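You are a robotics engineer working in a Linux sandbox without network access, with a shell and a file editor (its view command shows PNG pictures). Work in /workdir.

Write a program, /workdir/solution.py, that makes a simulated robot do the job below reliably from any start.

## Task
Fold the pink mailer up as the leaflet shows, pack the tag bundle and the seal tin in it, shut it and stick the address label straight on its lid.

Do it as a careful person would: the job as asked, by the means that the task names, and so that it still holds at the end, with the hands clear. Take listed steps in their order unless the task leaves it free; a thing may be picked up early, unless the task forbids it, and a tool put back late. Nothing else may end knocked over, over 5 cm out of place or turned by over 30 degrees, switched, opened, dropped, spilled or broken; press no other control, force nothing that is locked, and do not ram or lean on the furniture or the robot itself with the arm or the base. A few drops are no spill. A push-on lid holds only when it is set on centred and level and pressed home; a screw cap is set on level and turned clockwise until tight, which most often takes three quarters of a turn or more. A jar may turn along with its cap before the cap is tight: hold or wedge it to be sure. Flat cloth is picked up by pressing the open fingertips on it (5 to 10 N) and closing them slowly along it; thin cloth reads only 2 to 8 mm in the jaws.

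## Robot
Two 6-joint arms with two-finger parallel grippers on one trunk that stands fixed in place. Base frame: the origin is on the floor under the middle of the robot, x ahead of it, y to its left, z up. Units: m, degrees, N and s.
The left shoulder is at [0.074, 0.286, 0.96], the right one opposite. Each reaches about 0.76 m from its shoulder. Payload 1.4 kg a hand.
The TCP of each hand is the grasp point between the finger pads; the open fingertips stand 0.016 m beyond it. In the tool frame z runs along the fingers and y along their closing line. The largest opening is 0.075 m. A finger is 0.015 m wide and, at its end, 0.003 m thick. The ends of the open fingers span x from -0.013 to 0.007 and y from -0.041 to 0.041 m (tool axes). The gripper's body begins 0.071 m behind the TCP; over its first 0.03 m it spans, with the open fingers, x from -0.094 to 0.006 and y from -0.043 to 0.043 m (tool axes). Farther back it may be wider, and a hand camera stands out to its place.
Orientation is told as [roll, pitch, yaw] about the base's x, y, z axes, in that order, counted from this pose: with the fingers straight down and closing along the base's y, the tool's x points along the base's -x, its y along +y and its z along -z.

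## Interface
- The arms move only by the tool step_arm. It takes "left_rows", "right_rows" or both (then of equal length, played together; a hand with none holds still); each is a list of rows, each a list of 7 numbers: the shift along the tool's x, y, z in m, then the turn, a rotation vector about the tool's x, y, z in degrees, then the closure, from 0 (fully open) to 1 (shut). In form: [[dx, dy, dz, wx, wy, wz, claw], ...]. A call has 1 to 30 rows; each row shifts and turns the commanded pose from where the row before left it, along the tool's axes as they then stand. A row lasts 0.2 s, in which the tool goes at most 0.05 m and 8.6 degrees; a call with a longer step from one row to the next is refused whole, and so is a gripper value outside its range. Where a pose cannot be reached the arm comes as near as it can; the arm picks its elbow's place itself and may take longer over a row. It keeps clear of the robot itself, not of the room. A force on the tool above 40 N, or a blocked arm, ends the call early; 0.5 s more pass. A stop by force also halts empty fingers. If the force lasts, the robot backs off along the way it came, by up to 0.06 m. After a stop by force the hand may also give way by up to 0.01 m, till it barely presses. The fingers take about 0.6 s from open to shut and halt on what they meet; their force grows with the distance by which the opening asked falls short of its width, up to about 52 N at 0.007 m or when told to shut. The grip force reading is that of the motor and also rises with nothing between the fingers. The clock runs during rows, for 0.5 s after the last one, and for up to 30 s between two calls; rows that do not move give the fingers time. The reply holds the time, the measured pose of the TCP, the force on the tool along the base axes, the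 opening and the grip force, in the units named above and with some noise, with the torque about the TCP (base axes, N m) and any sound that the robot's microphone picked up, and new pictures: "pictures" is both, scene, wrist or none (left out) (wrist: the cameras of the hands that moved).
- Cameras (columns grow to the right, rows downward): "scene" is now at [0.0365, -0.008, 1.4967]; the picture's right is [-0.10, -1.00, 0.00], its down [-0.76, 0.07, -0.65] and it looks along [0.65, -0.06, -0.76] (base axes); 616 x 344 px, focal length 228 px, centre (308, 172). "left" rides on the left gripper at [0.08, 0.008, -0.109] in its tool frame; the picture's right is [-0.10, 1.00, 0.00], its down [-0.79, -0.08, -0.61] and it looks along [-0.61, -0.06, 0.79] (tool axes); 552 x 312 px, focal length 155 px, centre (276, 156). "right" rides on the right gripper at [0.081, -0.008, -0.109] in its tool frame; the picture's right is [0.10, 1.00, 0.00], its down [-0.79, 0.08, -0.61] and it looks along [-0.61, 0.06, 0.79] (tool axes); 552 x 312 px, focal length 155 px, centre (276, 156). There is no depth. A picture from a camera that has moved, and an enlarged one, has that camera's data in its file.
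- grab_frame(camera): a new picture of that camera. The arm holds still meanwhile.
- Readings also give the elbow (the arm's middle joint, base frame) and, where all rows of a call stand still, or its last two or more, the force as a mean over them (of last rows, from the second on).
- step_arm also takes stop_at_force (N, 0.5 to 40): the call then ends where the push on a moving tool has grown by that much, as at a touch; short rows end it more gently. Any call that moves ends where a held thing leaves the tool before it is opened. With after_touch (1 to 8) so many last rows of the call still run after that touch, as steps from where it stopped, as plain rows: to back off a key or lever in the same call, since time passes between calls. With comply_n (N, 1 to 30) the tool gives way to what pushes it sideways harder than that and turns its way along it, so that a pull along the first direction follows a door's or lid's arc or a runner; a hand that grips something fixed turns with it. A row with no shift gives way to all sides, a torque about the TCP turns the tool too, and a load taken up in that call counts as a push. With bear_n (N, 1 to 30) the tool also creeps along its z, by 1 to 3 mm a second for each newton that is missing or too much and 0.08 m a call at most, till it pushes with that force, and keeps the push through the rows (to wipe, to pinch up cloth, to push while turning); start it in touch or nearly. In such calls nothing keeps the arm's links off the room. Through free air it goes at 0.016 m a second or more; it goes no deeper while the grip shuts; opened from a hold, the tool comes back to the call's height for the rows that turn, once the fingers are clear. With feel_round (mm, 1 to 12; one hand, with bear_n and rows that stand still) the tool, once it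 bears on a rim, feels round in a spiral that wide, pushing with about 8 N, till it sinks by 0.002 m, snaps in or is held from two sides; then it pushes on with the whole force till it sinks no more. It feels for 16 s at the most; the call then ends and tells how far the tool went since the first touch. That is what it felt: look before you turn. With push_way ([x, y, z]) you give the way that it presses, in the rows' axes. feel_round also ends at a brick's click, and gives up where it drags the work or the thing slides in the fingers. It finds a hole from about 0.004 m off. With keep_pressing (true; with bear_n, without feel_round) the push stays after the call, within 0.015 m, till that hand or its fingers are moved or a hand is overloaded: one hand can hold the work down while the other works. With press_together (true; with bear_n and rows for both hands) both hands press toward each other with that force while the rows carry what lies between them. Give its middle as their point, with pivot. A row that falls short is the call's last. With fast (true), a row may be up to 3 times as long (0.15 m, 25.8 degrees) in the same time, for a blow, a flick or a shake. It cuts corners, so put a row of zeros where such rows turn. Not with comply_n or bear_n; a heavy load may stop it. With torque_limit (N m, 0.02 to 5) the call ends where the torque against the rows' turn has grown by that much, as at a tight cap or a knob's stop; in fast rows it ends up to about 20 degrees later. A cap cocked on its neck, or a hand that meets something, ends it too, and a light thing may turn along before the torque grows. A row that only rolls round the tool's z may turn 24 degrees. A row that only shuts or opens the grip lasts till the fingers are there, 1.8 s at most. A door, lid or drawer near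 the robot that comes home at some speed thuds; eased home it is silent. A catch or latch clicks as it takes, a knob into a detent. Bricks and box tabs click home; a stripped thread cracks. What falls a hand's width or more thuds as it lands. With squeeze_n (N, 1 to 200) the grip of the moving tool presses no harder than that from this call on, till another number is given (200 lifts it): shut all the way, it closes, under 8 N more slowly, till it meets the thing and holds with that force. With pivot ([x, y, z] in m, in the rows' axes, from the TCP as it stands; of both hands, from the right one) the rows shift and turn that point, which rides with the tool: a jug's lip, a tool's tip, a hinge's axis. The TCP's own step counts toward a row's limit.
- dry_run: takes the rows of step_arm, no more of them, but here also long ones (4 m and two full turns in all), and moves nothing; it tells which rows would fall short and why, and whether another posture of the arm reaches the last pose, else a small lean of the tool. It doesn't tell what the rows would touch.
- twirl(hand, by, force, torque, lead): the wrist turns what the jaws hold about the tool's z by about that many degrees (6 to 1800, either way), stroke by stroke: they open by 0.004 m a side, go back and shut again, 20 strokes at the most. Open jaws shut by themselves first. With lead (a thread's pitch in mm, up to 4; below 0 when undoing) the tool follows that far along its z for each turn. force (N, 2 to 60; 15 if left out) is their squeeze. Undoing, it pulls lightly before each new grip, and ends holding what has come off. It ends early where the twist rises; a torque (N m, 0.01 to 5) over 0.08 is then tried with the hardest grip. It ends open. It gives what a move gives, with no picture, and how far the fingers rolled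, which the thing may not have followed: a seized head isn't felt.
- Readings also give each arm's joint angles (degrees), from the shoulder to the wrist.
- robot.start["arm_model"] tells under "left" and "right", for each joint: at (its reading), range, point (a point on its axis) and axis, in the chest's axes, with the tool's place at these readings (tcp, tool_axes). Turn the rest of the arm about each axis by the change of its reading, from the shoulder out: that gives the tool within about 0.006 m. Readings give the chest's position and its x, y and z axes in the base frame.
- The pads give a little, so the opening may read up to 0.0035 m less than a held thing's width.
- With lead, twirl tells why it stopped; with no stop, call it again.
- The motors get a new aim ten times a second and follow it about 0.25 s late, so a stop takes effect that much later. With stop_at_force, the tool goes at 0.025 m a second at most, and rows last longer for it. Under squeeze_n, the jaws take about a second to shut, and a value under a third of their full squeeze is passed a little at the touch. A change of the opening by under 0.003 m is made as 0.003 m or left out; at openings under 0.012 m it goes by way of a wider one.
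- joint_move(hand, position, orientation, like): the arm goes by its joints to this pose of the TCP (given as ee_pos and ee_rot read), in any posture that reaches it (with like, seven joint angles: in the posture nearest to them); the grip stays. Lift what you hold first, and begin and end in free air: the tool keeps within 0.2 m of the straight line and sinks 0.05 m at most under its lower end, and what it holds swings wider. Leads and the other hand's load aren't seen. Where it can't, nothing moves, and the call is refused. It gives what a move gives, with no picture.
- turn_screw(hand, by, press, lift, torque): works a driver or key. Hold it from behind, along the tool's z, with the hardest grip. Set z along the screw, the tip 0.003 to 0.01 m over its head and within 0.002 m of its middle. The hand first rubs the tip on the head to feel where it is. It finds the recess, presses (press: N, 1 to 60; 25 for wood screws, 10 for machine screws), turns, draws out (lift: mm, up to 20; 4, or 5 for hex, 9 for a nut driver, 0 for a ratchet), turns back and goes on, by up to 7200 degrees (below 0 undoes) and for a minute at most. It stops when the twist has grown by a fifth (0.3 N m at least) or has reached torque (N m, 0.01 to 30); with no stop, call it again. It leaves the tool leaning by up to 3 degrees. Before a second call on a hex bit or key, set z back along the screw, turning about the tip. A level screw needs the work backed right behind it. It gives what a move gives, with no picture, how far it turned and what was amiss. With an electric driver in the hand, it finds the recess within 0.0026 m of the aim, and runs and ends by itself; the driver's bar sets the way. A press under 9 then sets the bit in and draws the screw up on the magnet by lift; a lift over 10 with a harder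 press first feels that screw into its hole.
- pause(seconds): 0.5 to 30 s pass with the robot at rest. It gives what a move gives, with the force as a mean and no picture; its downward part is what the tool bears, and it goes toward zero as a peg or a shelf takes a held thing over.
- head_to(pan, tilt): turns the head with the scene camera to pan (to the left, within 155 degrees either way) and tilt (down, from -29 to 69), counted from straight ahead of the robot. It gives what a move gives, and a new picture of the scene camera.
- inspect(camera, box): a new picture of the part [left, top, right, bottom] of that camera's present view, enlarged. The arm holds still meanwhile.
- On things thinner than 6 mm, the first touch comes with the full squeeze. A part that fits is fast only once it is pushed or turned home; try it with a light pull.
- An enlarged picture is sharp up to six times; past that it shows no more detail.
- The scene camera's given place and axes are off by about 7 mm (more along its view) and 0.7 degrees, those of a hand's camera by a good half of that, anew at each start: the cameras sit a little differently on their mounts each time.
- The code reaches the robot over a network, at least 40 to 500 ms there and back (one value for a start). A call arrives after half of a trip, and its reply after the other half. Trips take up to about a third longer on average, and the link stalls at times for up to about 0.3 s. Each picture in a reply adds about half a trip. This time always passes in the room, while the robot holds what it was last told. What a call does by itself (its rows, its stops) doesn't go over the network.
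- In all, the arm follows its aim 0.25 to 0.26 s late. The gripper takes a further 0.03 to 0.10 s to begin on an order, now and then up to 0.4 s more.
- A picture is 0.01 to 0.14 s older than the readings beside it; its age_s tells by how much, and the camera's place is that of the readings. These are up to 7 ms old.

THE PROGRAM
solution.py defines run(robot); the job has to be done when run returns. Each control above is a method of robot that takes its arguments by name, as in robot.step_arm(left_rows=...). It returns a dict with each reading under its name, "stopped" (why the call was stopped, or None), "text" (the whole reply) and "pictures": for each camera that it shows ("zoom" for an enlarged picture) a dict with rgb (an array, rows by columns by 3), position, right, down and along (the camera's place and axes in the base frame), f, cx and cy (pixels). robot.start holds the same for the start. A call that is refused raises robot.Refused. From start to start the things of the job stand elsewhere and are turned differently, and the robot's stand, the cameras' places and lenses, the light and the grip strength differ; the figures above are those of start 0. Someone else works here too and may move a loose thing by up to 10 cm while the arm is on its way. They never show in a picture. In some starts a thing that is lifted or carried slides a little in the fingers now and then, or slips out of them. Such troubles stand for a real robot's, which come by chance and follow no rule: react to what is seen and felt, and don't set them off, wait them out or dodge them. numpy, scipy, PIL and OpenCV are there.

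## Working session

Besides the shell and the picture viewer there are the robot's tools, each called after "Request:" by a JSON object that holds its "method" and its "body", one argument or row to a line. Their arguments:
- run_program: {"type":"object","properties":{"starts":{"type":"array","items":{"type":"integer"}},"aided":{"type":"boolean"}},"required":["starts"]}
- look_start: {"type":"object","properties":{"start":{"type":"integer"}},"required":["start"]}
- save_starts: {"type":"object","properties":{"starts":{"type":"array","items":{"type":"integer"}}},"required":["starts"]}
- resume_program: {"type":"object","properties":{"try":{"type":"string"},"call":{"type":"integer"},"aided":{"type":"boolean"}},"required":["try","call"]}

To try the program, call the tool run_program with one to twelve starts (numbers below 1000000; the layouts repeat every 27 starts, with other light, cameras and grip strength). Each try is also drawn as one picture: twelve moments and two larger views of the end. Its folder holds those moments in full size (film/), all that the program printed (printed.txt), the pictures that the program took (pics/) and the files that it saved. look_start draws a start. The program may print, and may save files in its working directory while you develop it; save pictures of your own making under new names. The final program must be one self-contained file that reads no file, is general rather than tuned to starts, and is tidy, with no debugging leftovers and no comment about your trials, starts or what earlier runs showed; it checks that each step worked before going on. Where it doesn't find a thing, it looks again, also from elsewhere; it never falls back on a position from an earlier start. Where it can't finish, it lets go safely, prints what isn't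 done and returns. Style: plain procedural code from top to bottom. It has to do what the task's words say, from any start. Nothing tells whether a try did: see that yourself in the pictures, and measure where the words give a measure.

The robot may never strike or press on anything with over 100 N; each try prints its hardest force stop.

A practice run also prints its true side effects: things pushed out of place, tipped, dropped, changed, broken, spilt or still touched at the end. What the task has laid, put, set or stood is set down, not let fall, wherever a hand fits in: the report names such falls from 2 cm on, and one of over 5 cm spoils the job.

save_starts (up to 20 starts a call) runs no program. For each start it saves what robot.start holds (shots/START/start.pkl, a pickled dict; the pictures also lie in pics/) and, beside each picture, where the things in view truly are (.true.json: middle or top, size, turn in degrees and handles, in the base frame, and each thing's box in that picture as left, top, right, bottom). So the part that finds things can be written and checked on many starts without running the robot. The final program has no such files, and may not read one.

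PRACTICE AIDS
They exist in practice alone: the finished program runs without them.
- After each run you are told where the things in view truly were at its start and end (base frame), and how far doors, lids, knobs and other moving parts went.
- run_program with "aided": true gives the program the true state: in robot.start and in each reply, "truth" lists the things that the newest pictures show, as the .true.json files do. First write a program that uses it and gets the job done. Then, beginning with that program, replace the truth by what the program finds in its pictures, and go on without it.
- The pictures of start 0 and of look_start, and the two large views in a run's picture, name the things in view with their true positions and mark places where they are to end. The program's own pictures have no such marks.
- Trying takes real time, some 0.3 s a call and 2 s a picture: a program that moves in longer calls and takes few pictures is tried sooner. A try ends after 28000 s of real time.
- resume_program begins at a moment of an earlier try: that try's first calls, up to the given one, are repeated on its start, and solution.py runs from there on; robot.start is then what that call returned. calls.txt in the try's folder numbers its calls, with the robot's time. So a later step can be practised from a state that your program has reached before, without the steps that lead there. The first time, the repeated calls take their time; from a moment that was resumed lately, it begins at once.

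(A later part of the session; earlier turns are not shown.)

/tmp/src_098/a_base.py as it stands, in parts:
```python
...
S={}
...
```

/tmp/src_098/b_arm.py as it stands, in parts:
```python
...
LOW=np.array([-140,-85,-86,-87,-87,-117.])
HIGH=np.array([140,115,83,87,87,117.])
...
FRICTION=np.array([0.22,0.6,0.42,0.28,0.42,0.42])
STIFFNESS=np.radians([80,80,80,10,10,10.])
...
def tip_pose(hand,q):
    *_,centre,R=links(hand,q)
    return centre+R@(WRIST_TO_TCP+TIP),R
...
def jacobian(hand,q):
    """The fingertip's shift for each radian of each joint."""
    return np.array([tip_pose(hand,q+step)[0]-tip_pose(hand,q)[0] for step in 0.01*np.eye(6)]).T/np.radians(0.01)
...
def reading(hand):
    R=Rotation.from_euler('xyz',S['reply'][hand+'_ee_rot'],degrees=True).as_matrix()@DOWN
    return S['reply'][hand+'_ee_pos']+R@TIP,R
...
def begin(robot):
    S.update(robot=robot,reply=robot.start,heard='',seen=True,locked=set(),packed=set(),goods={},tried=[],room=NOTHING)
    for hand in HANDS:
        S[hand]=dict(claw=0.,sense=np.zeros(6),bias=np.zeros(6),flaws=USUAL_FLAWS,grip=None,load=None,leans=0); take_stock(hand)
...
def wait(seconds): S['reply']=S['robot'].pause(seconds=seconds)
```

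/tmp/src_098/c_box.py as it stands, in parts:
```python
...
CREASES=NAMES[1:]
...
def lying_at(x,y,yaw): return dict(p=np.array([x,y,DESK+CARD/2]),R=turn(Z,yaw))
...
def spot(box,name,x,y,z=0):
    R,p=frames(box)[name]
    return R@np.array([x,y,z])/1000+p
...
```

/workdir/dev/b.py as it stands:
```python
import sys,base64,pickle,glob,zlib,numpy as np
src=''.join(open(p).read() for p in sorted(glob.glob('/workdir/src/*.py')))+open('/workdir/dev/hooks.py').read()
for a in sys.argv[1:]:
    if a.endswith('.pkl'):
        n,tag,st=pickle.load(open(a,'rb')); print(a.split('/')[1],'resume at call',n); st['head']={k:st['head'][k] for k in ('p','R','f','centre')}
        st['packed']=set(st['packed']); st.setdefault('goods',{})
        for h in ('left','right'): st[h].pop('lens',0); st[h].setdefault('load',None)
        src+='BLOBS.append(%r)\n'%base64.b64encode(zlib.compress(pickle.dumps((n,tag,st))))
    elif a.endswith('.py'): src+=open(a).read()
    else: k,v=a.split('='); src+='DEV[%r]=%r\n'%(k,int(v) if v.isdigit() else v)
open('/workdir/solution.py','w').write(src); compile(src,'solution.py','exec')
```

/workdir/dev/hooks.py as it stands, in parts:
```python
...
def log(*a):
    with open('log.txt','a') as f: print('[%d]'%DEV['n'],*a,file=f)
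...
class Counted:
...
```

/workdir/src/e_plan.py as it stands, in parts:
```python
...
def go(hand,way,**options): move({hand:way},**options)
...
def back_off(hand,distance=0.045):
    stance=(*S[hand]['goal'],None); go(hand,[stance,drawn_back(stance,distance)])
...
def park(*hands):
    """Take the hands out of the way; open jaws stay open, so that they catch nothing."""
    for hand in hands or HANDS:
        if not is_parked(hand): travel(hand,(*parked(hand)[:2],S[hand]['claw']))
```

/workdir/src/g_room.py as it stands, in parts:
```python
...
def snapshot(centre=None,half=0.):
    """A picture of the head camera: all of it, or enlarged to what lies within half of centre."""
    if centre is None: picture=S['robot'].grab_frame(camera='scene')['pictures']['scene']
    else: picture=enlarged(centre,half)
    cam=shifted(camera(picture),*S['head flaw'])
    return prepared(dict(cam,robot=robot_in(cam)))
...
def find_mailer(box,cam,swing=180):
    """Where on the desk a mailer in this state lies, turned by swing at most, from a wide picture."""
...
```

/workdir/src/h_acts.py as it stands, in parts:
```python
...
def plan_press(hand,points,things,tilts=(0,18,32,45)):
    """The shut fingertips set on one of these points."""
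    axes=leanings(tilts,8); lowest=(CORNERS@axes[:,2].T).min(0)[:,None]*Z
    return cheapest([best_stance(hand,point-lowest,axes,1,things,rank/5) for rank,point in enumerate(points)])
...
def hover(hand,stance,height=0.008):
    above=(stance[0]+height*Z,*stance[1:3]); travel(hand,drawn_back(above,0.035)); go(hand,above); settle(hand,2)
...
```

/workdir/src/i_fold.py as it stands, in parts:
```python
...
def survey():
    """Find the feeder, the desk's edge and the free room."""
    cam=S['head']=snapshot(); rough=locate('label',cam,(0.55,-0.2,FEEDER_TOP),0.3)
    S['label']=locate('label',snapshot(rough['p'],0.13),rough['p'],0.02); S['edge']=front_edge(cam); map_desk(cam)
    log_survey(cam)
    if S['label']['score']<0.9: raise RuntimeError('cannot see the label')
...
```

Request:
{"method": "run_program", "body": {
  "starts": [0],
  "aided": true
}}

```text
start 0: the program ran to its end; ended at 92 s after 53 calls; force stops 0; side effects: none; picture: runs/099_start0/film.png
truly, at the start (base frame, m): pink mailer middle [0.428, 0.124, 0.751], turned -103.0 degrees; tag bundle middle [0.436, -0.348, 0.768], turned -18.0 degrees; pink mailer inside top [0.432, 0.123, 0.752], turned -103.0 degrees; seal tin middle [0.412, -0.421, 0.767], turned -18.0 degrees; address label middle [0.464, -0.262, 0.834], turned -18.0 degrees; pink mailer right front ear middle [0.322, 0.038, 0.751], turned to -0.0 degrees (shut 90.0, open 0.0); pink mailer front wall middle [0.345, 0.143, 0.751], turned to 0.0 degrees (shut 90.0, open 0.0); pink mailer right outer wall middle [0.401, 0.012, 0.751], turned to -0.0 degrees (shut 90.0, open 0.0); pink mailer right wall top middle [0.394, -0.019, 0.751], turned to 0.0 degrees (shut 90.0, open 0.0); pink mailer right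 inner wall middle [0.387, -0.049, 0.751], turned to 0.0 degrees (shut 90.0, open 0.0); pink mailer right back ear middle [0.484, -0.001, 0.751], turned to 0.0 degrees (shut 90.0, open 0.0); pink mailer left front ear middle [0.371, 0.248, 0.751], turned to -0.0 degrees (shut 90.0, open 0.0); pink mailer back wall middle [0.511, 0.104, 0.751], turned to -0.0 degrees (shut 90.0, open 0.0); pink mailer left outer wall middle [0.454, 0.236, 0.751], turned to -0.0 degrees (shut 90.0, open 0.0); pink mailer left wall top middle [0.461, 0.266, 0.751], turned to 0.0 degrees (shut 90.0, open 0.0); label feeder middle [0.476, -0.223, 0.796], turned -18.0 degrees
truly, at the end (base frame, m): pink mailer middle [0.381, 0.057, 0.751], turned -100.0 degrees; tag bundle middle [0.436, -0.348, 0.768], turned -18.0 degrees; pink mailer inside top [0.385, 0.056, 0.752], turned -100.0 degrees; seal tin middle [0.412, -0.421, 0.767], turned -18.0 degrees; address label middle [0.464, -0.262, 0.834], turned -18.0 degrees; pink mailer left back ear middle [0.481, 0.149, 0.751], turned to 0.0 degrees (shut 90.0, open 0.0); pink mailer back wall middle [0.465, 0.042, 0.751], turned to 0.0 degrees (shut 90.0, open 0.0); pink mailer left outer wall middle [0.4, 0.17, 0.751], turned to 0.0 degrees (shut 90.0, open 0.0); pink mailer left wall top middle [0.406, 0.201, 0.751], turned to 0.0 degrees (shut 90.0, open 0.0); pink mailer left inner wall middle [0.411, 0.231, 0.751], turned to -0.0 degrees (shut 90.0, open 0.0); pink mailer left lid wing middle [0.566, 0.126, 0.751], turned to 0.0 degrees (shut 90.0, open 0.0); pink mailer lid middle [0.547, 0.028, 0.751], turned to -0.0 degrees (shut 90.0, open 0.0); pink mailer left front ear middle [0.317, 0.178, 0.751], turned to 0.0 degrees (shut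 90.0, open 0.0); pink mailer front wall middle [0.297, 0.071, 0.751], turned to 0.0 degrees (shut 90.0, open 0.0); pink mailer right back ear middle [0.445, -0.064, 0.751], turned to 0.0 degrees (shut 90.0, open 0.0); pink mailer right outer wall middle [0.361, -0.056, 0.751], turned to 0.0 degrees (shut 90.0, open 0.0)
truly, parts that move: pink mailer right front ear turns from 90 (shut) to 0 (open) degrees: -0 at the start, -0 to -0 on the way, 0 at the end; pink mailer front wall turns from 90 (shut) to 0 (open) degrees: 0 at the start, 0 to 0 on the way, 0 at the end; pink mailer right outer wall turns from 90 (shut) to 0 (open) degrees: -0 at the start, -0 to -0 on the way, 0 at the end; pink mailer right wall top turns from 90 (shut) to 0 (open) degrees: 0 at the start, 0 to 0 on the way, -0 at the end; pink mailer right inner wall turns from 90 (shut) to 0 (open) degrees: 0 at the start, 0 to 0 on the way, 0 at the end; pink mailer right back ear turns from 90 (shut) to 0 (open) degrees: 0 at the start, 0 to 0 on the way, 0 at the end; pink mailer left front ear turns from 90 (shut) to 0 (open) degrees: -0 at the start, -0 to -0 on the way, 0 at the end; pink mailer back wall turns from 90 (shut) to 0 (open) degrees: -0 at the start, -0 to -0 on the way, 0 at the end
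```

```bash
cd /workdir; cut -c1-420 runs/099_start0/log.txt
```

```text
[6] survey label [ 0.471 -0.265] -18 1.51 ([0.464, -0.262], -18.0) edge -0.011 0.252
[6] 0.15195190384357393 (array([0.437, 0.11 , 0.753]), array([[-1.   ,  0.   ,  0.   ],
       [ 0.   ,  0.848,  0.53 ],
       [ 0.   ,  0.53 , -0.848]]), 1)
[11] air t 19.7 F [-2.7, -3.0, 1.3] tip [439.5 115.4 765.3] told [435.3 112.6 755.9] rot [32.5, -1.0, 0.4] | []
[13] mine t 24.4 F [-4.3, -3.2, 3.5] tip [439.  113.4 753.5] told [429.6 102.1 730.7] rot [31.9, -0.9, 0.4] | []
[13] give per N [-1.694 -3.182 -5.475]
[14] bear t 28.1 F [4.1, 0.6, 14.5] tip [439.1 112.2 750.2] told [429.6 102.1 730.7] rot [40.4, -2.4, 1.0] | []
[15] wait t 30.8 F [0.8, -0.6, 17.8] tip [439.7 111.8 749.5] told [429.6 102.1 730.7] rot [42.2, -2.8, 1.2] | []
[17] left moved t 34.5 F [0.9, -1.4, 16.7] tip [439.4 112.1 749.6] told [429.6 102.1 730.7] rot [42.4, -3.0, 1.3] | []
[18] zero rows t 35.9 F [0.7, -1.4, 16.5] tip [439.4 112.1 749.6] told [429.6 102.1 730.7] rot [42.4, -3.0, 1.3] | []
[19] wait t 37.6 F [1.3, -1.3, 16.8] tip [439.4 112.1 749.6] told [429.6 102.1 730.7] rot [42.5, -3.0, 1.3] | []
[21] up 30 t 40.6 F [4.2, 4.6, 7.3] tip [439.4 109.5 750.6] told [429.6 102.1 730.7] rot [40.7, -4.6, 0.6] | []
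[23] up 30 t 43.7 F [5.1, 3.8, 3.0] tip [429.7  92.4 752.4] told [429.6 102.1 730.7] rot [35.9, -3.0, 0.2] | []
[25] up 30 t 46.7 F [4.9, 3.6, -2.4] tip [411.9  71.6 754.2] told [429.6 102.1 730.7] rot [30.5, 0.7, 0.3] | []
[27] up 30 t 49.8 F [0.4, 0.4, -2.2] tip [403.6  63.5 773.7] told [429.6 102.1 730.7] rot [28.4, 2.6, 0.3] | []
[32] air t 55.8 F [4.1, 2.3, -1.4] tip [438.8 115.2 761.1] told [431.3 117.  756.3] rot [32.4, -0.7, 0.1] | []
[34] mine t 60.3 F [-0.7, -0.8, 7.3] tip [437.7 113.1 752.2] told [413.9  87.7 699.3] rot [31.9, -0.9, 0.1] | []
[34] give per N [-1.625 -3.087 -5.039]
[35] bear t 64.0 F [1.8, 0.8, 15.8] tip [437.7 112.  749.9] told [413.9  87.7 699.3] rot [38.2, -1.5, 0.6] | []
[36] wait t 66.7 F [0.4, -1.9, 17.9] tip [438.1 111.9 749.4] told [413.9  87.7 699.3] rot [39.4, -2.0, 0.8] | []
[38] left moved t 70.4 F [0.4, -0.4, 18.0] tip [438.3 111.6 749.4] told [413.9  87.7 699.3] rot [40.0, -2.2, 0.8] | []
[39] zero rows t 71.7 F [-0.5, -1.1, 18.5] tip [438.3 111.6 749.4] told [413.9  87.7 699.3] rot [40.0, -2.2, 0.8] | []
[40] wait t 73.4 F [0.2, -0.3, 17.8] tip [438.3 111.6 749.4] told [413.9  87.7 699.3] rot [40.0, -2.2, 0.8] | []
[42] up 30 t 76.5 F [6.0, 5.0, 8.2] tip [438.4 109.6 750.2] told [413.9  87.7 699.3] rot [39.3, -3.4, 0.4] | []
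[44] up 30 t 79.5 F [5.3, 4.6, 4.2] tip [430.   91.  751.9] told [413.9  87.7 699.3] rot [33.9, -2.6, -0.1] | []
[46] up 30 t 82.5 F [6.1, 3.5, -0.5] tip [412.5  70.8 754. ] told [413.9  87.7 699.3] rot [28.4, 0.7, -0.2] | []
[48] up 30 t 85.5 F [2.9, 0.5, -2.0] tip [398.4  57.  770.5] told [413.9  87.7 699.3] rot [25.4, 3.2, -0.1] | []
[53] air t 91.6 F [0.8, -0.9, -1.2] tip [436.9 113.1 762.7] told [434.4 115.4 760.9] rot [32.2, -0.3, 0.3] | []
```

```bash
cd /workdir; cat > /tmp/x1.py <<'EOF'
def aim(hand,q,claw):
    arm=S[hand]
    if arm['push'].any():
        J=jacobian(hand,q); give=arm['push']@J/STIFFNESS; q=q+give
    arm.update(sense=np.clip(arm['sense']+(q-arm['q'])/0.25,-1,1),q=q,claw=claw)
    return *tip_pose(hand,np.clip(q+arm['bias']+FRICTION*arm['sense'],LOW-0.8,HIGH+0.8)),claw
def run(robot):
    robot=Counted(robot); begin(robot)
    S['box']=dict(lying_at(0.45,0.1,-90),**dict.fromkeys(CREASES,0)); S['head flaw']=(np.zeros(6),Z); park()
    S['reply']=S['robot'].head_to(pan=0,tilt=58); S['head']=snapshot(); S['box']=find_mailer(S['box'],S['head']); survey()
    def show(tag,r=None):
        r=r or S['reply']; log(tag,'t',r['t'],'F',r['right_ft_force'],'tip',(reading('right')[0]*1000).round(1),'told',(S['right']['told'][0]*1000).round(1),'rot',r['right_ee_rot'],'|',[l[:300] for l in r['text'].split('\n') if not re.match('(left|right|chest|head|t:)',l)])
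    cost,st=plan_press('right',[spot(S['box'],'base',10,0,0.75)],S['room'],(32,))
    for inc in (3,5,7):
        hover('right',st); show('air')
        try:
            go('right',st,step=0.004)
            for f in np.arange(inc,17,inc):
                go('right',[(*st,-Z*part) for part in np.linspace(f-inc,f,5)[1:]]); show('mine %d'%f)
            wait(2); show('wait')
            tip,RR=S['left']['goal']; go('left',[(tip+0.05*Z,RR,1),(tip,RR,1)]); show('left moved')
            go('right',(st[0],st[1],0.8,-Z*f),hold=3); show('jaws')
            go('right',(st[0]+0.005*Y,st[1],1,-Z*f),hold=3); show('shift')
            go('right',[(*st,-Z*part) for part in np.linspace(f,0,6)]); show('released')
        except Exception as e: log(e); show('stop')
        back_off('right')
EOF
python3 dev/b.py once=0 /tmp/x1.py; grep -h "stopped" runs/09[5-8]*/log.txt | cut -d']' -f2 | sort | uniq -c | sort -rn | head
```

```text
     69    stopped: stopped in row 4 (left hand): the held thing left the tool; the commanded pose is now the 
     40    stopped: stopped in row 3 (left hand): the held thing left the tool; the commanded pose is now the 
     32    stopped: stopped in row 6 (left hand): the held thing left the tool; the commanded pose is now the 
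     32    stopped: stopped in row 4 (right hand): the held thing left the tool; the commanded pose is now the
     25    stopped: stopped in row 5 (left hand): the held thing left the tool; the commanded pose is now the 
     14    stopped: stopped in row 6 (right hand): the held thing left the tool; the commanded pose is now the
     13    stopped: stopped in row 8 (left hand): the held thing left the tool; the commanded pose is now the 
     13    stopped: stopped in row 5 (right hand): the held thing left the tool; the commanded pose is now the
     12    stopped: stopped in row 3 (right hand): the held thing left the tool; the commanded pose is now the
     10    stopped: stopped in row 7 (left hand): the held thing left the tool; the commanded pose is now the 
```

Request:
{"method": "run_program", "body": {
  "starts": [0],
  "aided": true
}}

```text
start 0: the program ran to its end; ended at 78 s after 48 calls; force stops 0; side effects: none; picture: runs/100_start0/film.png
truly, at the start (base frame, m): pink mailer middle [0.428, 0.124, 0.751], turned -103.0 degrees; tag bundle middle [0.436, -0.348, 0.768], turned -18.0 degrees; pink mailer inside top [0.432, 0.123, 0.752], turned -103.0 degrees; seal tin middle [0.412, -0.421, 0.767], turned -18.0 degrees; address label middle [0.464, -0.262, 0.834], turned -18.0 degrees; pink mailer right front ear middle [0.322, 0.038, 0.751], turned to -0.0 degrees (shut 90.0, open 0.0); pink mailer front wall middle [0.345, 0.143, 0.751], turned to 0.0 degrees (shut 90.0, open 0.0); pink mailer right outer wall middle [0.401, 0.012, 0.751], turned to -0.0 degrees (shut 90.0, open 0.0); pink mailer right wall top middle [0.394, -0.019, 0.751], turned to 0.0 degrees (shut 90.0, open 0.0); pink mailer right inner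 wall middle [0.387, -0.049, 0.751], turned to 0.0 degrees (shut 90.0, open 0.0); pink mailer right back ear middle [0.484, -0.001, 0.751], turned to 0.0 degrees (shut 90.0, open 0.0); pink mailer left front ear middle [0.371, 0.248, 0.751], turned to -0.0 degrees (shut 90.0, open 0.0); pink mailer back wall middle [0.511, 0.104, 0.751], turned to -0.0 degrees (shut 90.0, open 0.0); pink mailer left outer wall middle [0.454, 0.236, 0.751], turned to -0.0 degrees (shut 90.0, open 0.0); pink mailer left wall top middle [0.461, 0.266, 0.751], turned to 0.0 degrees (shut 90.0, open 0.0); label feeder middle [0.476, -0.223, 0.796], turned -18.0 degrees
truly, at the end (base frame, m): pink mailer middle [0.429, 0.125, 0.751], turned -103.0 degrees; tag bundle middle [0.436, -0.348, 0.768], turned -18.0 degrees; pink mailer inside top [0.433, 0.124, 0.752], turned -103.0 degrees; seal tin middle [0.412, -0.421, 0.767], turned -18.0 degrees; address label middle [0.464, -0.262, 0.834], turned -18.0 degrees; pink mailer back wall middle [0.512, 0.106, 0.751], turned to -0.0 degrees (shut 90.0, open 0.0); pink mailer right outer wall middle [0.402, 0.013, 0.751], turned to 0.0 degrees (shut 90.0, open 0.0); pink mailer right back ear middle [0.485, 0.001, 0.751], turned to 0.0 degrees (shut 90.0, open 0.0); pink mailer right wall top middle [0.395, -0.017, 0.751], turned to -0.0 degrees (shut 90.0, open 0.0); pink mailer front wall middle [0.346, 0.145, 0.751], turned to 0.1 degrees (shut 90.0, open 0.0); pink mailer right front ear middle [0.323, 0.039, 0.751], turned to 0.0 degrees (shut 90.0, open 0.0); pink mailer right inner wall middle [0.388, -0.047, 0.751], turned to -0.0 degrees (shut 90.0, open 0.0); pink mailer lid middle [0.593, 0.086, 0.751], turned to 0.0 degrees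 (shut 90.0, open 0.0); pink mailer left outer wall middle [0.455, 0.237, 0.751], turned to 0.1 degrees (shut 90.0, open 0.0); pink mailer left back ear middle [0.535, 0.211, 0.751], turned to 0.1 degrees (shut 90.0, open 0.0); pink mailer right lid wing middle [0.572, -0.01, 0.751], turned to 0.0 degrees (shut 90.0, open 0.0)
truly, parts that move: pink mailer right front ear turns from 90 (shut) to 0 (open) degrees: -0 at the start, -0 to -0 on the way, 0 at the end; pink mailer front wall turns from 90 (shut) to 0 (open) degrees: 0 at the start, 0 to 0.1 on the way, 0.1 at the end; pink mailer right outer wall turns from 90 (shut) to 0 (open) degrees: -0 at the start, -0 to -0 on the way, 0 at the end; pink mailer right wall top turns from 90 (shut) to 0 (open) degrees: 0 at the start, 0 to 0 on the way, -0 at the end; pink mailer right inner wall turns from 90 (shut) to 0 (open) degrees: 0 at the start, 0 to 0 on the way, -0 at the end; pink mailer right back ear turns from 90 (shut) to 0 (open) degrees: 0 at the start, 0 to 0 on the way, 0 at the end; pink mailer left front ear turns from 90 (shut) to 0 (open) degrees: -0 at the start, -0 to -0 on the way, 0 at the end; pink mailer back wall turns from 90 (shut) to 0 (open) degrees: -0 at the start, -0 to -0 on the way, -0 at the end
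```

```bash
cd /workdir; cut -c1-260 runs/100_start0/log.txt; grep -h "stopped" runs/09[5-8]*/log.txt | grep -v "left the tool" | cut -d']' -f2 | sed -E 's/row [0-9]+//' | sort | uniq -c | sort -rn | head
```

```text
[6] survey label [ 0.471 -0.265] -18 1.51 ([0.464, -0.262], -18.0) edge -0.011 0.252
[9] air t 17.2 F [-6.3, -5.5, 1.3] tip [439.1 115.2 765.4] told [439.6 115.3 760.9] rot [32.6, -0.8, 0.1] | []
[11] mine 3 t 20.1 F [1.7, 0.7, 3.7] tip [438.9 114.2 753.5] told [430.  101.7 731.2] rot [32.2, -0.7, 0.0] | []
[12] mine 6 t 21.6 F [2.6, 0.4, 7.1] tip [439.1 113.9 752.6] told [423.8  91.  714.8] rot [31.9, -0.8, 0.0] | []
[13] mine 9 t 23.1 F [2.9, 1.4, 9.4] tip [438.6 113.4 751.5] told [417.2  79.8 699. ] rot [31.9, -0.9, 0.1] | []
[14] mine 12 t 24.7 F [-0.8, -1.3, 12.5] tip [438.5 113.  750.6] told [410.1  68.3 684. ] rot [31.7, -0.9, 0.0] | []
[15] mine 15 t 26.2 F [2.9, 1.6, 14.5] tip [437.6 112.5 750.2] told [402.5  56.3 669.7] rot [31.5, -0.8, 0.1] | []
[16] wait t 28.9 F [1.0, 1.3, 14.8] tip [437.7 112.4 750.1] told [402.5  56.3 669.7] rot [31.5, -0.8, 0.1] | []
[17] left moved t 30.8 F [0.9, -0.1, 16.1] tip [437.7 112.4 750.1] told [402.5  56.3 669.7] rot [31.5, -0.8, 0.1] | []
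[18] jaws t 32.5 F [2.8, 2.0, 16.1] tip [439.  117.5 753.9] told [402.5  56.3 669.7] rot [32.7, -1.2, 0.1] | []
[19] shift t 34.1 F [-3.7, -4.4, 14.8] tip [438.2 113.5 750. ] told [406.7  64.5 672.1] rot [31.1, -0.3, -0.4] | []
[20] released t 36.0 F [5.6, 4.6, -2.2] tip [442.5 112.9 755.7] told [448.7 114.7 765.9] rot [33.0, -0.4, -0.7] | []
[25] air t 41.2 F [1.2, 0.1, -2.0] tip [438.1 114.8 764.4] told [439.  118.6 772.5] rot [32.7, -0.8, 0.4] | []
[27] mine 5 t 44.1 F [-3.6, -2.6, 6.3] tip [438.8 112.9 752.8] told [425.1  95.3 721.1] rot [31.7, -1.2, 0.4] | []
[28] mine 10 t 45.6 F [2.4, 0.6, 11.6] tip [438.2 112.5 751.3] told [414.1  76.7 694.9] rot [31.5, -1.2, 0.4] | []
[29] mine 15 t 47.2 F [4.9, 2.5, 15.5] tip [437.7 111.5 750.2] told [401.9  57.  670.6] rot [31.3, -1.3, 0.4] | []
[30] wait t 49.9 F [3.0, 0.9, 14.7] tip [437.6 111.3 750.1] told [401.9  57.  670.6] rot [31.3, -1.2, 0.4] | []
[31] left moved t 51.8 F [2.9, 2.0, 15.3] tip [437.6 111.3 750.1] told [401.9  57.  670.6] rot [31.3, -1.2, 0.3] | []
[32] jaws t 53.5 F [2.2, 1.3, 14.6] tip [438.3 116.8 754. ] told [401.9  57.  670.6] rot [32.6, -1.3, 0.4] | []
[33] shift t 55.1 F [-3.8, -4.3, 14.2] tip [438.1 112.7 750.3] told [406.   65.2 673. ] rot [30.8, -0.6, -0.2] | []
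[34] released t 57.0 F [-5.1, -2.6, -1.3] tip [442.1 113.3 757.6] told [447.8 115.5 766.8] rot [32.7, -0.5, -0.4] | []
[39] air t 62.5 F [-11.0, -8.0, 2.5] tip [441.  110.9 764.5] told [443.4 110.2 761.6] rot [32.4, -0.3, -0.3] | []
[41] mine 7 t 65.3 F [2.3, 1.0, 6.8] tip [442.7 107.6 752.3] told [427.6  80.6 709. ] rot [31.6, -0.6, -0.4] | []
[42] mine 14 t 67.0 F [-5.7, -2.7, 14.7] tip [441.8 106.2 750. ] told [410.6  53.9 673.9] rot [31.4, -0.5, -0.4] | []
[43] wait t 69.7 F [-3.4, -0.9, 14.9] tip [441.9 106.4 750.1] told [410.6  53.9 673.9] rot [31.4, -0.5, -0.4] | []
[44] left moved t 71.6 F [-3.5, -1.1, 14.9] tip [441.9 106.4 750.1] told [410.6  53.9 673.9] rot [31.4, -0.5, -0.4] | []
[45] jaws t 73.3 F [-1.7, -0.4, 14.6] tip [442.3 112.2 754.3] told [410.6  53.9 673.9] rot [33.0, -0.5, -0.1] | []
[46] shift t 74.9 F [-3.5, -4.8, 15.3] tip [440.7 109.5 750.5] told [412.4  64.4 676.5] rot [31.6, 0.3, -0.4] | []
[47] released t 76.8 F [10.6, 6.8, -2.9] tip [443.6 112.3 756.2] told [447.6 114.8 765.3] rot [33.0, 0.0, -0.5] | []
      3    stopped: stopped in  (right hand): the force on the tool passed its limit at 40 N (the reading
      3    stopped: stopped in  (left hand): the force on the tool passed its limit at 40 N (the readings
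      2  SNAG the arms were stopped: out of reach
      2  SNAG stick the label on : the arms were stopped: stopped in  (left hand): the arm was blocked (hand on something outside); the commanded pose is now the measured one
      2    stopped: stopped in  (left hand): the arm was blocked (hand on something outside); the command
      1  SNAG stand the back wall up : the arms were stopped: stopped in  (right hand): the force on the tool passed its limit at 40 N (the readings are from after the stop); the commanded pose is now the measured one
      1  SNAG slide the blank to the desk's edge : the arms were stopped: out of reach
      1  SNAG raise the back wall : the arms were stopped: stopped in  (right hand): the force on the tool passed its limit at 40 N (the readings are from after the stop); the commanded pose is now the measured one
      1  SNAG raise the back wall : the arms were stopped: stopped in  (left hand): the force on the tool passed its limit at 40 N (the readings are from after the stop); the commanded pose is now the measured one
      1  SNAG pack the tag bundle : the arms were stopped: stopped in  (left hand): the force on the tool passed its limit at 40 N (the readings are from after the stop); the commanded pose is now the measured one
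```

```bash
cd /workdir; python3 - <<'EOF'
s=open('/tmp/x1.py').read()
s=s[:s.index("    for inc in (3,5,7):")]+'''    for plan in ([(9,8,0)],[(12,10,0)],[(15,20,0)],[(7,6,0),(14,6,20),(14,1,25)],[(7,2,0),(14,2,0)],[(4,3,0),(15,10,0)]):
        hover('right',st); log(plan)
        try:
            go('right',st,step=0.004); old=0
            for f,n,h in plan:
                go('right',[(*st,-Z*part) for part in np.linspace(old,f,n+1)[1:]],hold=h); show('mine %d'%f); old=f
            go('right',[(*st,-Z*part) for part in np.linspace(f,0,4)]); show('released')
        except Exception as e: log(e); show('stop')
        back_off('right')
'''
open('/tmp/x1.py','w').write(s)
EOF
python3 dev/b.py once=0 /tmp/x1.py; grep -h -B4 -A1 "was blocked" runs/09[5-8]*/log.txt | grep -v sight | cut -c1-150 | head -30
```

```text
[703]     lay right lag [ 3 -2 -5] push 0.0
[704]   LABEL laid [18.  5. 63.] yaw -3.0 tilt 2 [0.807, 0.821]
[709]     hold left lag [ 2 -1  1] push 10.0
[711] SHORT row 6: the arm would meet the other arm; short by 0.005 m and 0.0 deg
[712]   stopped: stopped in row 1 (left hand): the arm was blocked (hand on something outside); the command
[712] STOP ['left hand out of reach, approached as far as the arm can: row 1 (row 1: the arm would meet the other arm; short by 0.014 m and 1.0 degree
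[712] SNAG stick the label on : the arms were stopped: stopped in row 1 (left hand): the arm was blocked (hand on something outside); the commanded po
[720] poor look 0.56 T(378 134 751 -179 t0)  lid 92 tuck 88/93 RG 102/111 LG ?/96
--
[834]     lay right lag [-3  1 -8] push 0.0
[835]   LABEL laid [22. -2. 62.] yaw -1.0 tilt 2 [0.807, 0.819]
[840]     hold left lag [2 5 4] push 10.0
[842] SHORT row 2: the arm would meet the other arm; short by 0.004 m and 0.0 deg
[843]   stopped: stopped in row 1 (left hand): the arm was blocked (hand on something outside); the command
[843] STOP ['left hand out of reach, approached as far as the arm can: row 1 (row 1: the arm would meet the other arm; short by 0.023 m and 4.0 degree
[843] SNAG stick the label on : the arms were stopped: stopped in row 1 (left hand): the arm was blocked (hand on something outside); the commanded po
[851]   look (384 124 -171 t0) 0.68 T(390 126 751 -171 t0)  lid 91 tuck 88/102 RG 99/113 LG ?/94
```

Request:
{"method": "run_program", "body": {
  "starts": [0],
  "aided": true
}}

```text
start 0: the program ran to its end; ended at 92 s after 56 calls; force stops 0; side effects: none; picture: runs/101_start0/film.png
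truly, at the start (base frame, m): pink mailer middle [0.428, 0.124, 0.751], turned -103.0 degrees; tag bundle middle [0.436, -0.348, 0.768], turned -18.0 degrees; pink mailer inside top [0.432, 0.123, 0.752], turned -103.0 degrees; seal tin middle [0.412, -0.421, 0.767], turned -18.0 degrees; address label middle [0.464, -0.262, 0.834], turned -18.0 degrees; pink mailer right front ear middle [0.322, 0.038, 0.751], turned to -0.0 degrees (shut 90.0, open 0.0); pink mailer front wall middle [0.345, 0.143, 0.751], turned to 0.0 degrees (shut 90.0, open 0.0); pink mailer right outer wall middle [0.401, 0.012, 0.751], turned to -0.0 degrees (shut 90.0, open 0.0); pink mailer right wall top middle [0.394, -0.019, 0.751], turned to 0.0 degrees (shut 90.0, open 0.0); pink mailer right inner wall middle [0.387, -0.049, 0.751], turned to 0.0 degrees (shut 90.0, open 0.0); pink mailer right back ear middle [0.484, -0.001, 0.751], turned to 0.0 degrees (shut 90.0, open 0.0); pink mailer left front ear middle [0.371, 0.248, 0.751], turned to -0.0 degrees (shut 90.0, open 0.0); pink mailer back wall middle [0.511, 0.104, 0.751], turned to -0.0 degrees (shut 90.0, open 0.0); pink mailer left outer wall middle [0.454, 0.236, 0.751], turned to -0.0 degrees (shut 90.0, open 0.0); pink mailer left wall top middle [0.461, 0.266, 0.751], turned to 0.0 degrees (shut 90.0, open 0.0); label feeder middle [0.476, -0.223, 0.796], turned -18.0 degrees
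truly, at the end (base frame, m): pink mailer middle [0.428, 0.127, 0.751], turned -103.0 degrees; tag bundle middle [0.436, -0.348, 0.768], turned -18.0 degrees; pink mailer inside top [0.432, 0.126, 0.752], turned -103.0 degrees; seal tin middle [0.412, -0.421, 0.767], turned -18.0 degrees; address label middle [0.464, -0.262, 0.834], turned -18.0 degrees; pink mailer right outer wall middle [0.401, 0.015, 0.751], turned to 0.0 degrees (shut 90.0, open 0.0); pink mailer back wall middle [0.511, 0.107, 0.751], turned to -0.0 degrees (shut 90.0, open 0.0); pink mailer right back ear middle [0.484, 0.002, 0.751], turned to 0.0 degrees (shut 90.0, open 0.0); pink mailer right wall top middle [0.394, -0.016, 0.751], turned to -0.0 degrees (shut 90.0, open 0.0); pink mailer front wall middle [0.346, 0.146, 0.751], turned to 0.0 degrees (shut 90.0, open 0.0); pink mailer right front ear middle [0.322, 0.041, 0.751], turned to 0.0 degrees (shut 90.0, open 0.0); pink mailer right inner wall middle [0.387, -0.046, 0.751], turned to -0.0 degrees (shut 90.0, open 0.0); pink mailer left outer wall middle [0.455, 0.239, 0.751], turned to 0.0 degrees (shut 90.0, open 0.0); pink mailer lid middle [0.592, 0.087, 0.751], turned to -0.0 degrees (shut 90.0, open 0.0); pink mailer left back ear middle [0.534, 0.212, 0.751], turned to 0.0 degrees (shut 90.0, open 0.0); pink mailer right lid wing middle [0.571, -0.01, 0.751], turned to 0.0 degrees (shut 90.0, open 0.0)
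truly, parts that move: pink mailer right front ear turns from 90 (shut) to 0 (open) degrees: -0 at the start, -0 to -0 on the way, 0 at the end; pink mailer front wall turns from 90 (shut) to 0 (open) degrees: 0 at the start, 0 to 0 on the way, 0 at the end; pink mailer right outer wall turns from 90 (shut) to 0 (open) degrees: -0 at the start, -0 to -0 on the way, 0 at the end; pink mailer right wall top turns from 90 (shut) to 0 (open) degrees: 0 at the start, 0 to 0 on the way, -0 at the end; pink mailer right inner wall turns from 90 (shut) to 0 (open) degrees: 0 at the start, 0 to 0 on the way, -0 at the end; pink mailer right back ear turns from 90 (shut) to 0 (open) degrees: 0 at the start, 0 to 0 on the way, 0 at the end; pink mailer left front ear turns from 90 (shut) to 0 (open) degrees: -0 at the start, -0 to -0 on the way, 0 at the end; pink mailer back wall turns from 90 (shut) to 0 (open) degrees: -0 at the start, -0 to -0 on the way, -0 at the end
```

```bash
cd /workdir; cut -c1-260 runs/101_start0/log.txt
```

```text
[6] survey label [ 0.471 -0.265] -18 1.51 ([0.464, -0.262], -18.0) edge -0.011 0.252
[10] [(9, 8, 0)]
[12] mine 9 t 21.7 F [0.4, 0.3, 11.3] tip [440.3 113.4 751.5] told [418.7  81.  698.3] rot [31.9, -1.2, 0.1] | []
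[13] released t 23.2 F [-1.8, -1.8, -2.3] tip [440.2 116.9 756.2] told [444.1 121.5 765.4] rot [32.9, -0.8, 0.0] | []
[18] [(12, 10, 0)]
[20] mine 12 t 32.5 F [-5.8, -3.8, 14.0] tip [437.9 110.6 750.5] told [408.3  67.7 682.5] rot [31.2, -0.7, 0.3] | []
[21] released t 34.1 F [1.7, 1.2, -1.2] tip [439.7 115.5 756.4] told [441.  120.1 764. ] rot [32.5, -0.6, 0.0] | []
[26] [(15, 20, 0)]
[28] mine 15 t 45.5 F [-5.3, -2.6, 15.9] tip [439.6 109.2 749.7] told [402.7  56.  670. ] rot [31.3, -1.1, 0.2] | []
[29] released t 47.2 F [2.7, 1.3, -1.0] tip [439.2 115.1 756.6] told [442.7 120.1 766.2] rot [32.8, -0.8, 0.3] | []
[34] [(7, 6, 0), (14, 6, 20), (14, 1, 25)]
[36] mine 7 t 56.1 F [-2.5, -2.4, 8.2] tip [436.9 112.1 752. ] told [419.4  86.7 707.5] rot [31.7, -0.9, 0.6] | []
[37] mine 14 t 62.1 F [-4.1, -3.6, 15.9] tip [436.2 110.8 750. ] told [402.7  59.6 672.6] rot [31.3, -0.7, 0.6] | []
[38] mine 14 t 68.0 F [-3.1, -2.7, 14.4] tip [436.2 110.8 750. ] told [402.7  59.6 672.6] rot [31.3, -0.7, 0.6] | []
[39] released t 69.7 F [-3.0, -2.1, -1.9] tip [437.3 115.4 756.3] told [440.4 119.9 763.7] rot [32.9, -0.3, 0.3] | []
[42] [(7, 2, 0), (14, 2, 0)]
[44] mine 7 t 75.7 F [-7.9, -5.7, 8.6] tip [439.6 112.5 751.9] told [419.4  86.7 707.5] rot [31.9, -1.0, 0.4] | []
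[45] mine 14 t 76.8 F [2.3, 1.0, 14.2] tip [439.1 111.5 750.5] told [402.7  59.6 672.6] rot [31.6, -1.1, 0.5] | []
[46] released t 78.7 F [10.1, 6.1, -2.4] tip [439.2 114.9 755.8] told [440.4 119.9 763.7] rot [33.1, -0.8, 0.2] | []
[51] [(4, 3, 0), (15, 10, 0)]
[53] mine 4 t 86.5 F [1.4, -0.1, 6.2] tip [435.3 112.1 752.8] told [423.8  96.3 721.7] rot [31.6, -0.4, 0.2] | []
[54] mine 15 t 89.3 F [-1.9, -0.6, 16.1] tip [434.6 109.9 749.8] told [398.1  53.9 666.5] rot [31.1, -0.3, 0.2] | []
[55] released t 91.0 F [0.2, -0.9, 0.4] tip [435.6 114.7 755.2] told [438.6 118.8 761.6] rot [32.5, -0.2, 0.1] | []
```

```bash
cd /workdir; grep -l "was blocked" runs/*/log.txt runs/*/printed.txt runs/*/raw.txt 2>/dev/null | head -40 | tr '\n' ' '; echo; for f in $(grep -l "was blocked" runs/*/log.txt | head -14); do echo "== $f"; grep -m1 -B2 "was blocked" $f | cut -c1-210; done
```

```text
runs/067_start0/log.txt runs/089_start10/log.txt runs/093_start2/log.txt runs/096_start50/log.txt runs/098_start65/log.txt runs/024_start0/printed.txt runs/067_start0/printed.txt runs/089_start10/printed.txt runs/093_start2/printed.txt runs/096_start50/printed.txt runs/098_start65/printed.txt runs/089_start10/raw.txt runs/093_start2/raw.txt runs/096_start50/raw.txt runs/098_start65/raw.txt 
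== runs/067_start0/log.txt
[115] tilted [-7.543  5.247 -0.932 14.099]
[115]     seesaw T(302 139 775 -80 t12)  RFE 4
[116]   stopped: stopped in row 4 (right hand): the arm was blocked (arm near the robot's body); the comman
== runs/089_start10/log.txt
[404]     peek T(402 180 756 -97 t4)  front 92 back 82 RFE 80 RBE 76 RW 4 LFE 90 LBE 90 LW 90 LR 50 LL 126
[405]   stopped: stopped in row 9 (left hand): the held thing left the tool; the commanded pose is now the 
[412]   stopped: stopped in row 3 (left hand): the arm was blocked; the commanded pose is now the measured 
== runs/093_start2/log.txt
[395] SHORT row 1: the arm would meet the other arm; short by 0.01 m and 2.0 deg
[396] SHORT row 1: the arm would meet the other arm; short by 0.009 m and 2.0 deg
[398]   stopped: stopped in row 1 (left hand): the arm was blocked (arm near the other arm); the commanded 
== runs/096_start50/log.txt
[709]     hold left lag [ 2 -1  1] push 10.0
[711] SHORT row 6: the arm would meet the other arm; short by 0.005 m and 0.0 deg
[712]   stopped: stopped in row 1 (left hand): the arm was blocked (hand on something outside); the command
== runs/098_start65/log.txt
[840]     hold left lag [2 5 4] push 10.0
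[842] SHORT row 2: the arm would meet the other arm; short by 0.004 m and 0.0 deg
[843]   stopped: stopped in row 1 (left hand): the arm was blocked (hand on something outside); the command
```

```bash
cd /workdir; grep -m3 -B3 -A1 "was blocked" runs/024_start0/printed.txt | cut -c1-330; grep -E "^\[(40[5-9]|41[0-2])\]" runs/089_start10/raw.txt | cut -c1-330;  grep -E "^\[(84[0-3])\]" runs/098_start65/raw.txt | cut -c1-400; grep -h "was blocked" runs/096_start50/printed.txt | cut -c1-300; grep -c SHORT runs/09[6-8]*/log.txt | grep -v ":0" | tr '\n' ' '; grep -h SHORT runs/09[6-8]*/log.txt | sed -E 's/.*row [0-9]+: //; s/;.*//' | sort | uniq -c
```

```text
  File "solution.py", line 79, in play
    if r['stopped'] or 'out of reach' in r['text']: raise RuntimeError('stop %s %s'%(r['stopped'],[l for l in r['text'].split('\n') if 'reach' in l]))
                                                    ^^^^^^^^^^^^^^^^^^^^^^^^^^^^^^^^^^^^^^^^^^^^^^^^^^^^^^^^^^^^^^^^^^^^^^^^^^^^^^^^^^^^^^^^^^^^^^^^^^
RuntimeError: stop stopped in row 5 (left hand): the arm was blocked (hand on something outside); the commanded pose is now the measured one []
[405] step_arm ['the left forearm leant on something, up to 21 N', 'stops so far: 1, the hardest at 43 N', 'stopped in row 9 (left hand): the held thing left the tool; the commanded pose is now the measured one']
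[406] step_arm ['the left forearm leant on something, up to 23 N', 'stops so far: 1, the hardest at 43 N']
[407] step_arm ['the left forearm leant on something, up to 23 N', 'stops so far: 1, the hardest at 43 N']
[408] step_arm ['stops so far: 1, the hardest at 43 N']
[409] step_arm ['the left forearm leant on something, up to 15 N', 'stops so far: 1, the hardest at 43 N']
[410] step_arm ['the left forearm leant on something, up to 15 N', 'stops so far: 1, the hardest at 43 N']
[411] step_arm ['stops so far: 1, the hardest at 43 N']
[412] step_arm ['the left forearm leant on something, up to 20 N', 'stops so far: 2, the hardest at 43 N', 'stopped in row 3 (left hand): the arm was blocked; the commanded pose is now the measured one']
[840] F [9, 8] step_arm []
[841] F [10, 1] step_arm []
[842] F [9, 4] step_arm []
[843] F [1, 0] step_arm ['stops so far: 1', 'stopped in row 1 (left hand): the arm was blocked (hand on something outside); the commanded pose is now the measured one']
While trying to stick the label on, the arms were stopped: stopped in row 1 (left hand): the arm was blocked (hand on something outside); the commanded pose is now the measured one.
runs/096_start35/log.txt:2 runs/096_start50/log.txt:2 runs/098_start65/log.txt:2 runs/098_start67/log.txt:1       1 joint 4 at its end (1 is at the shoulder)
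      2 the arm can't take that pose from this posture
      3 the arm would meet the other arm
      1 the arm would meet the robot's body
```

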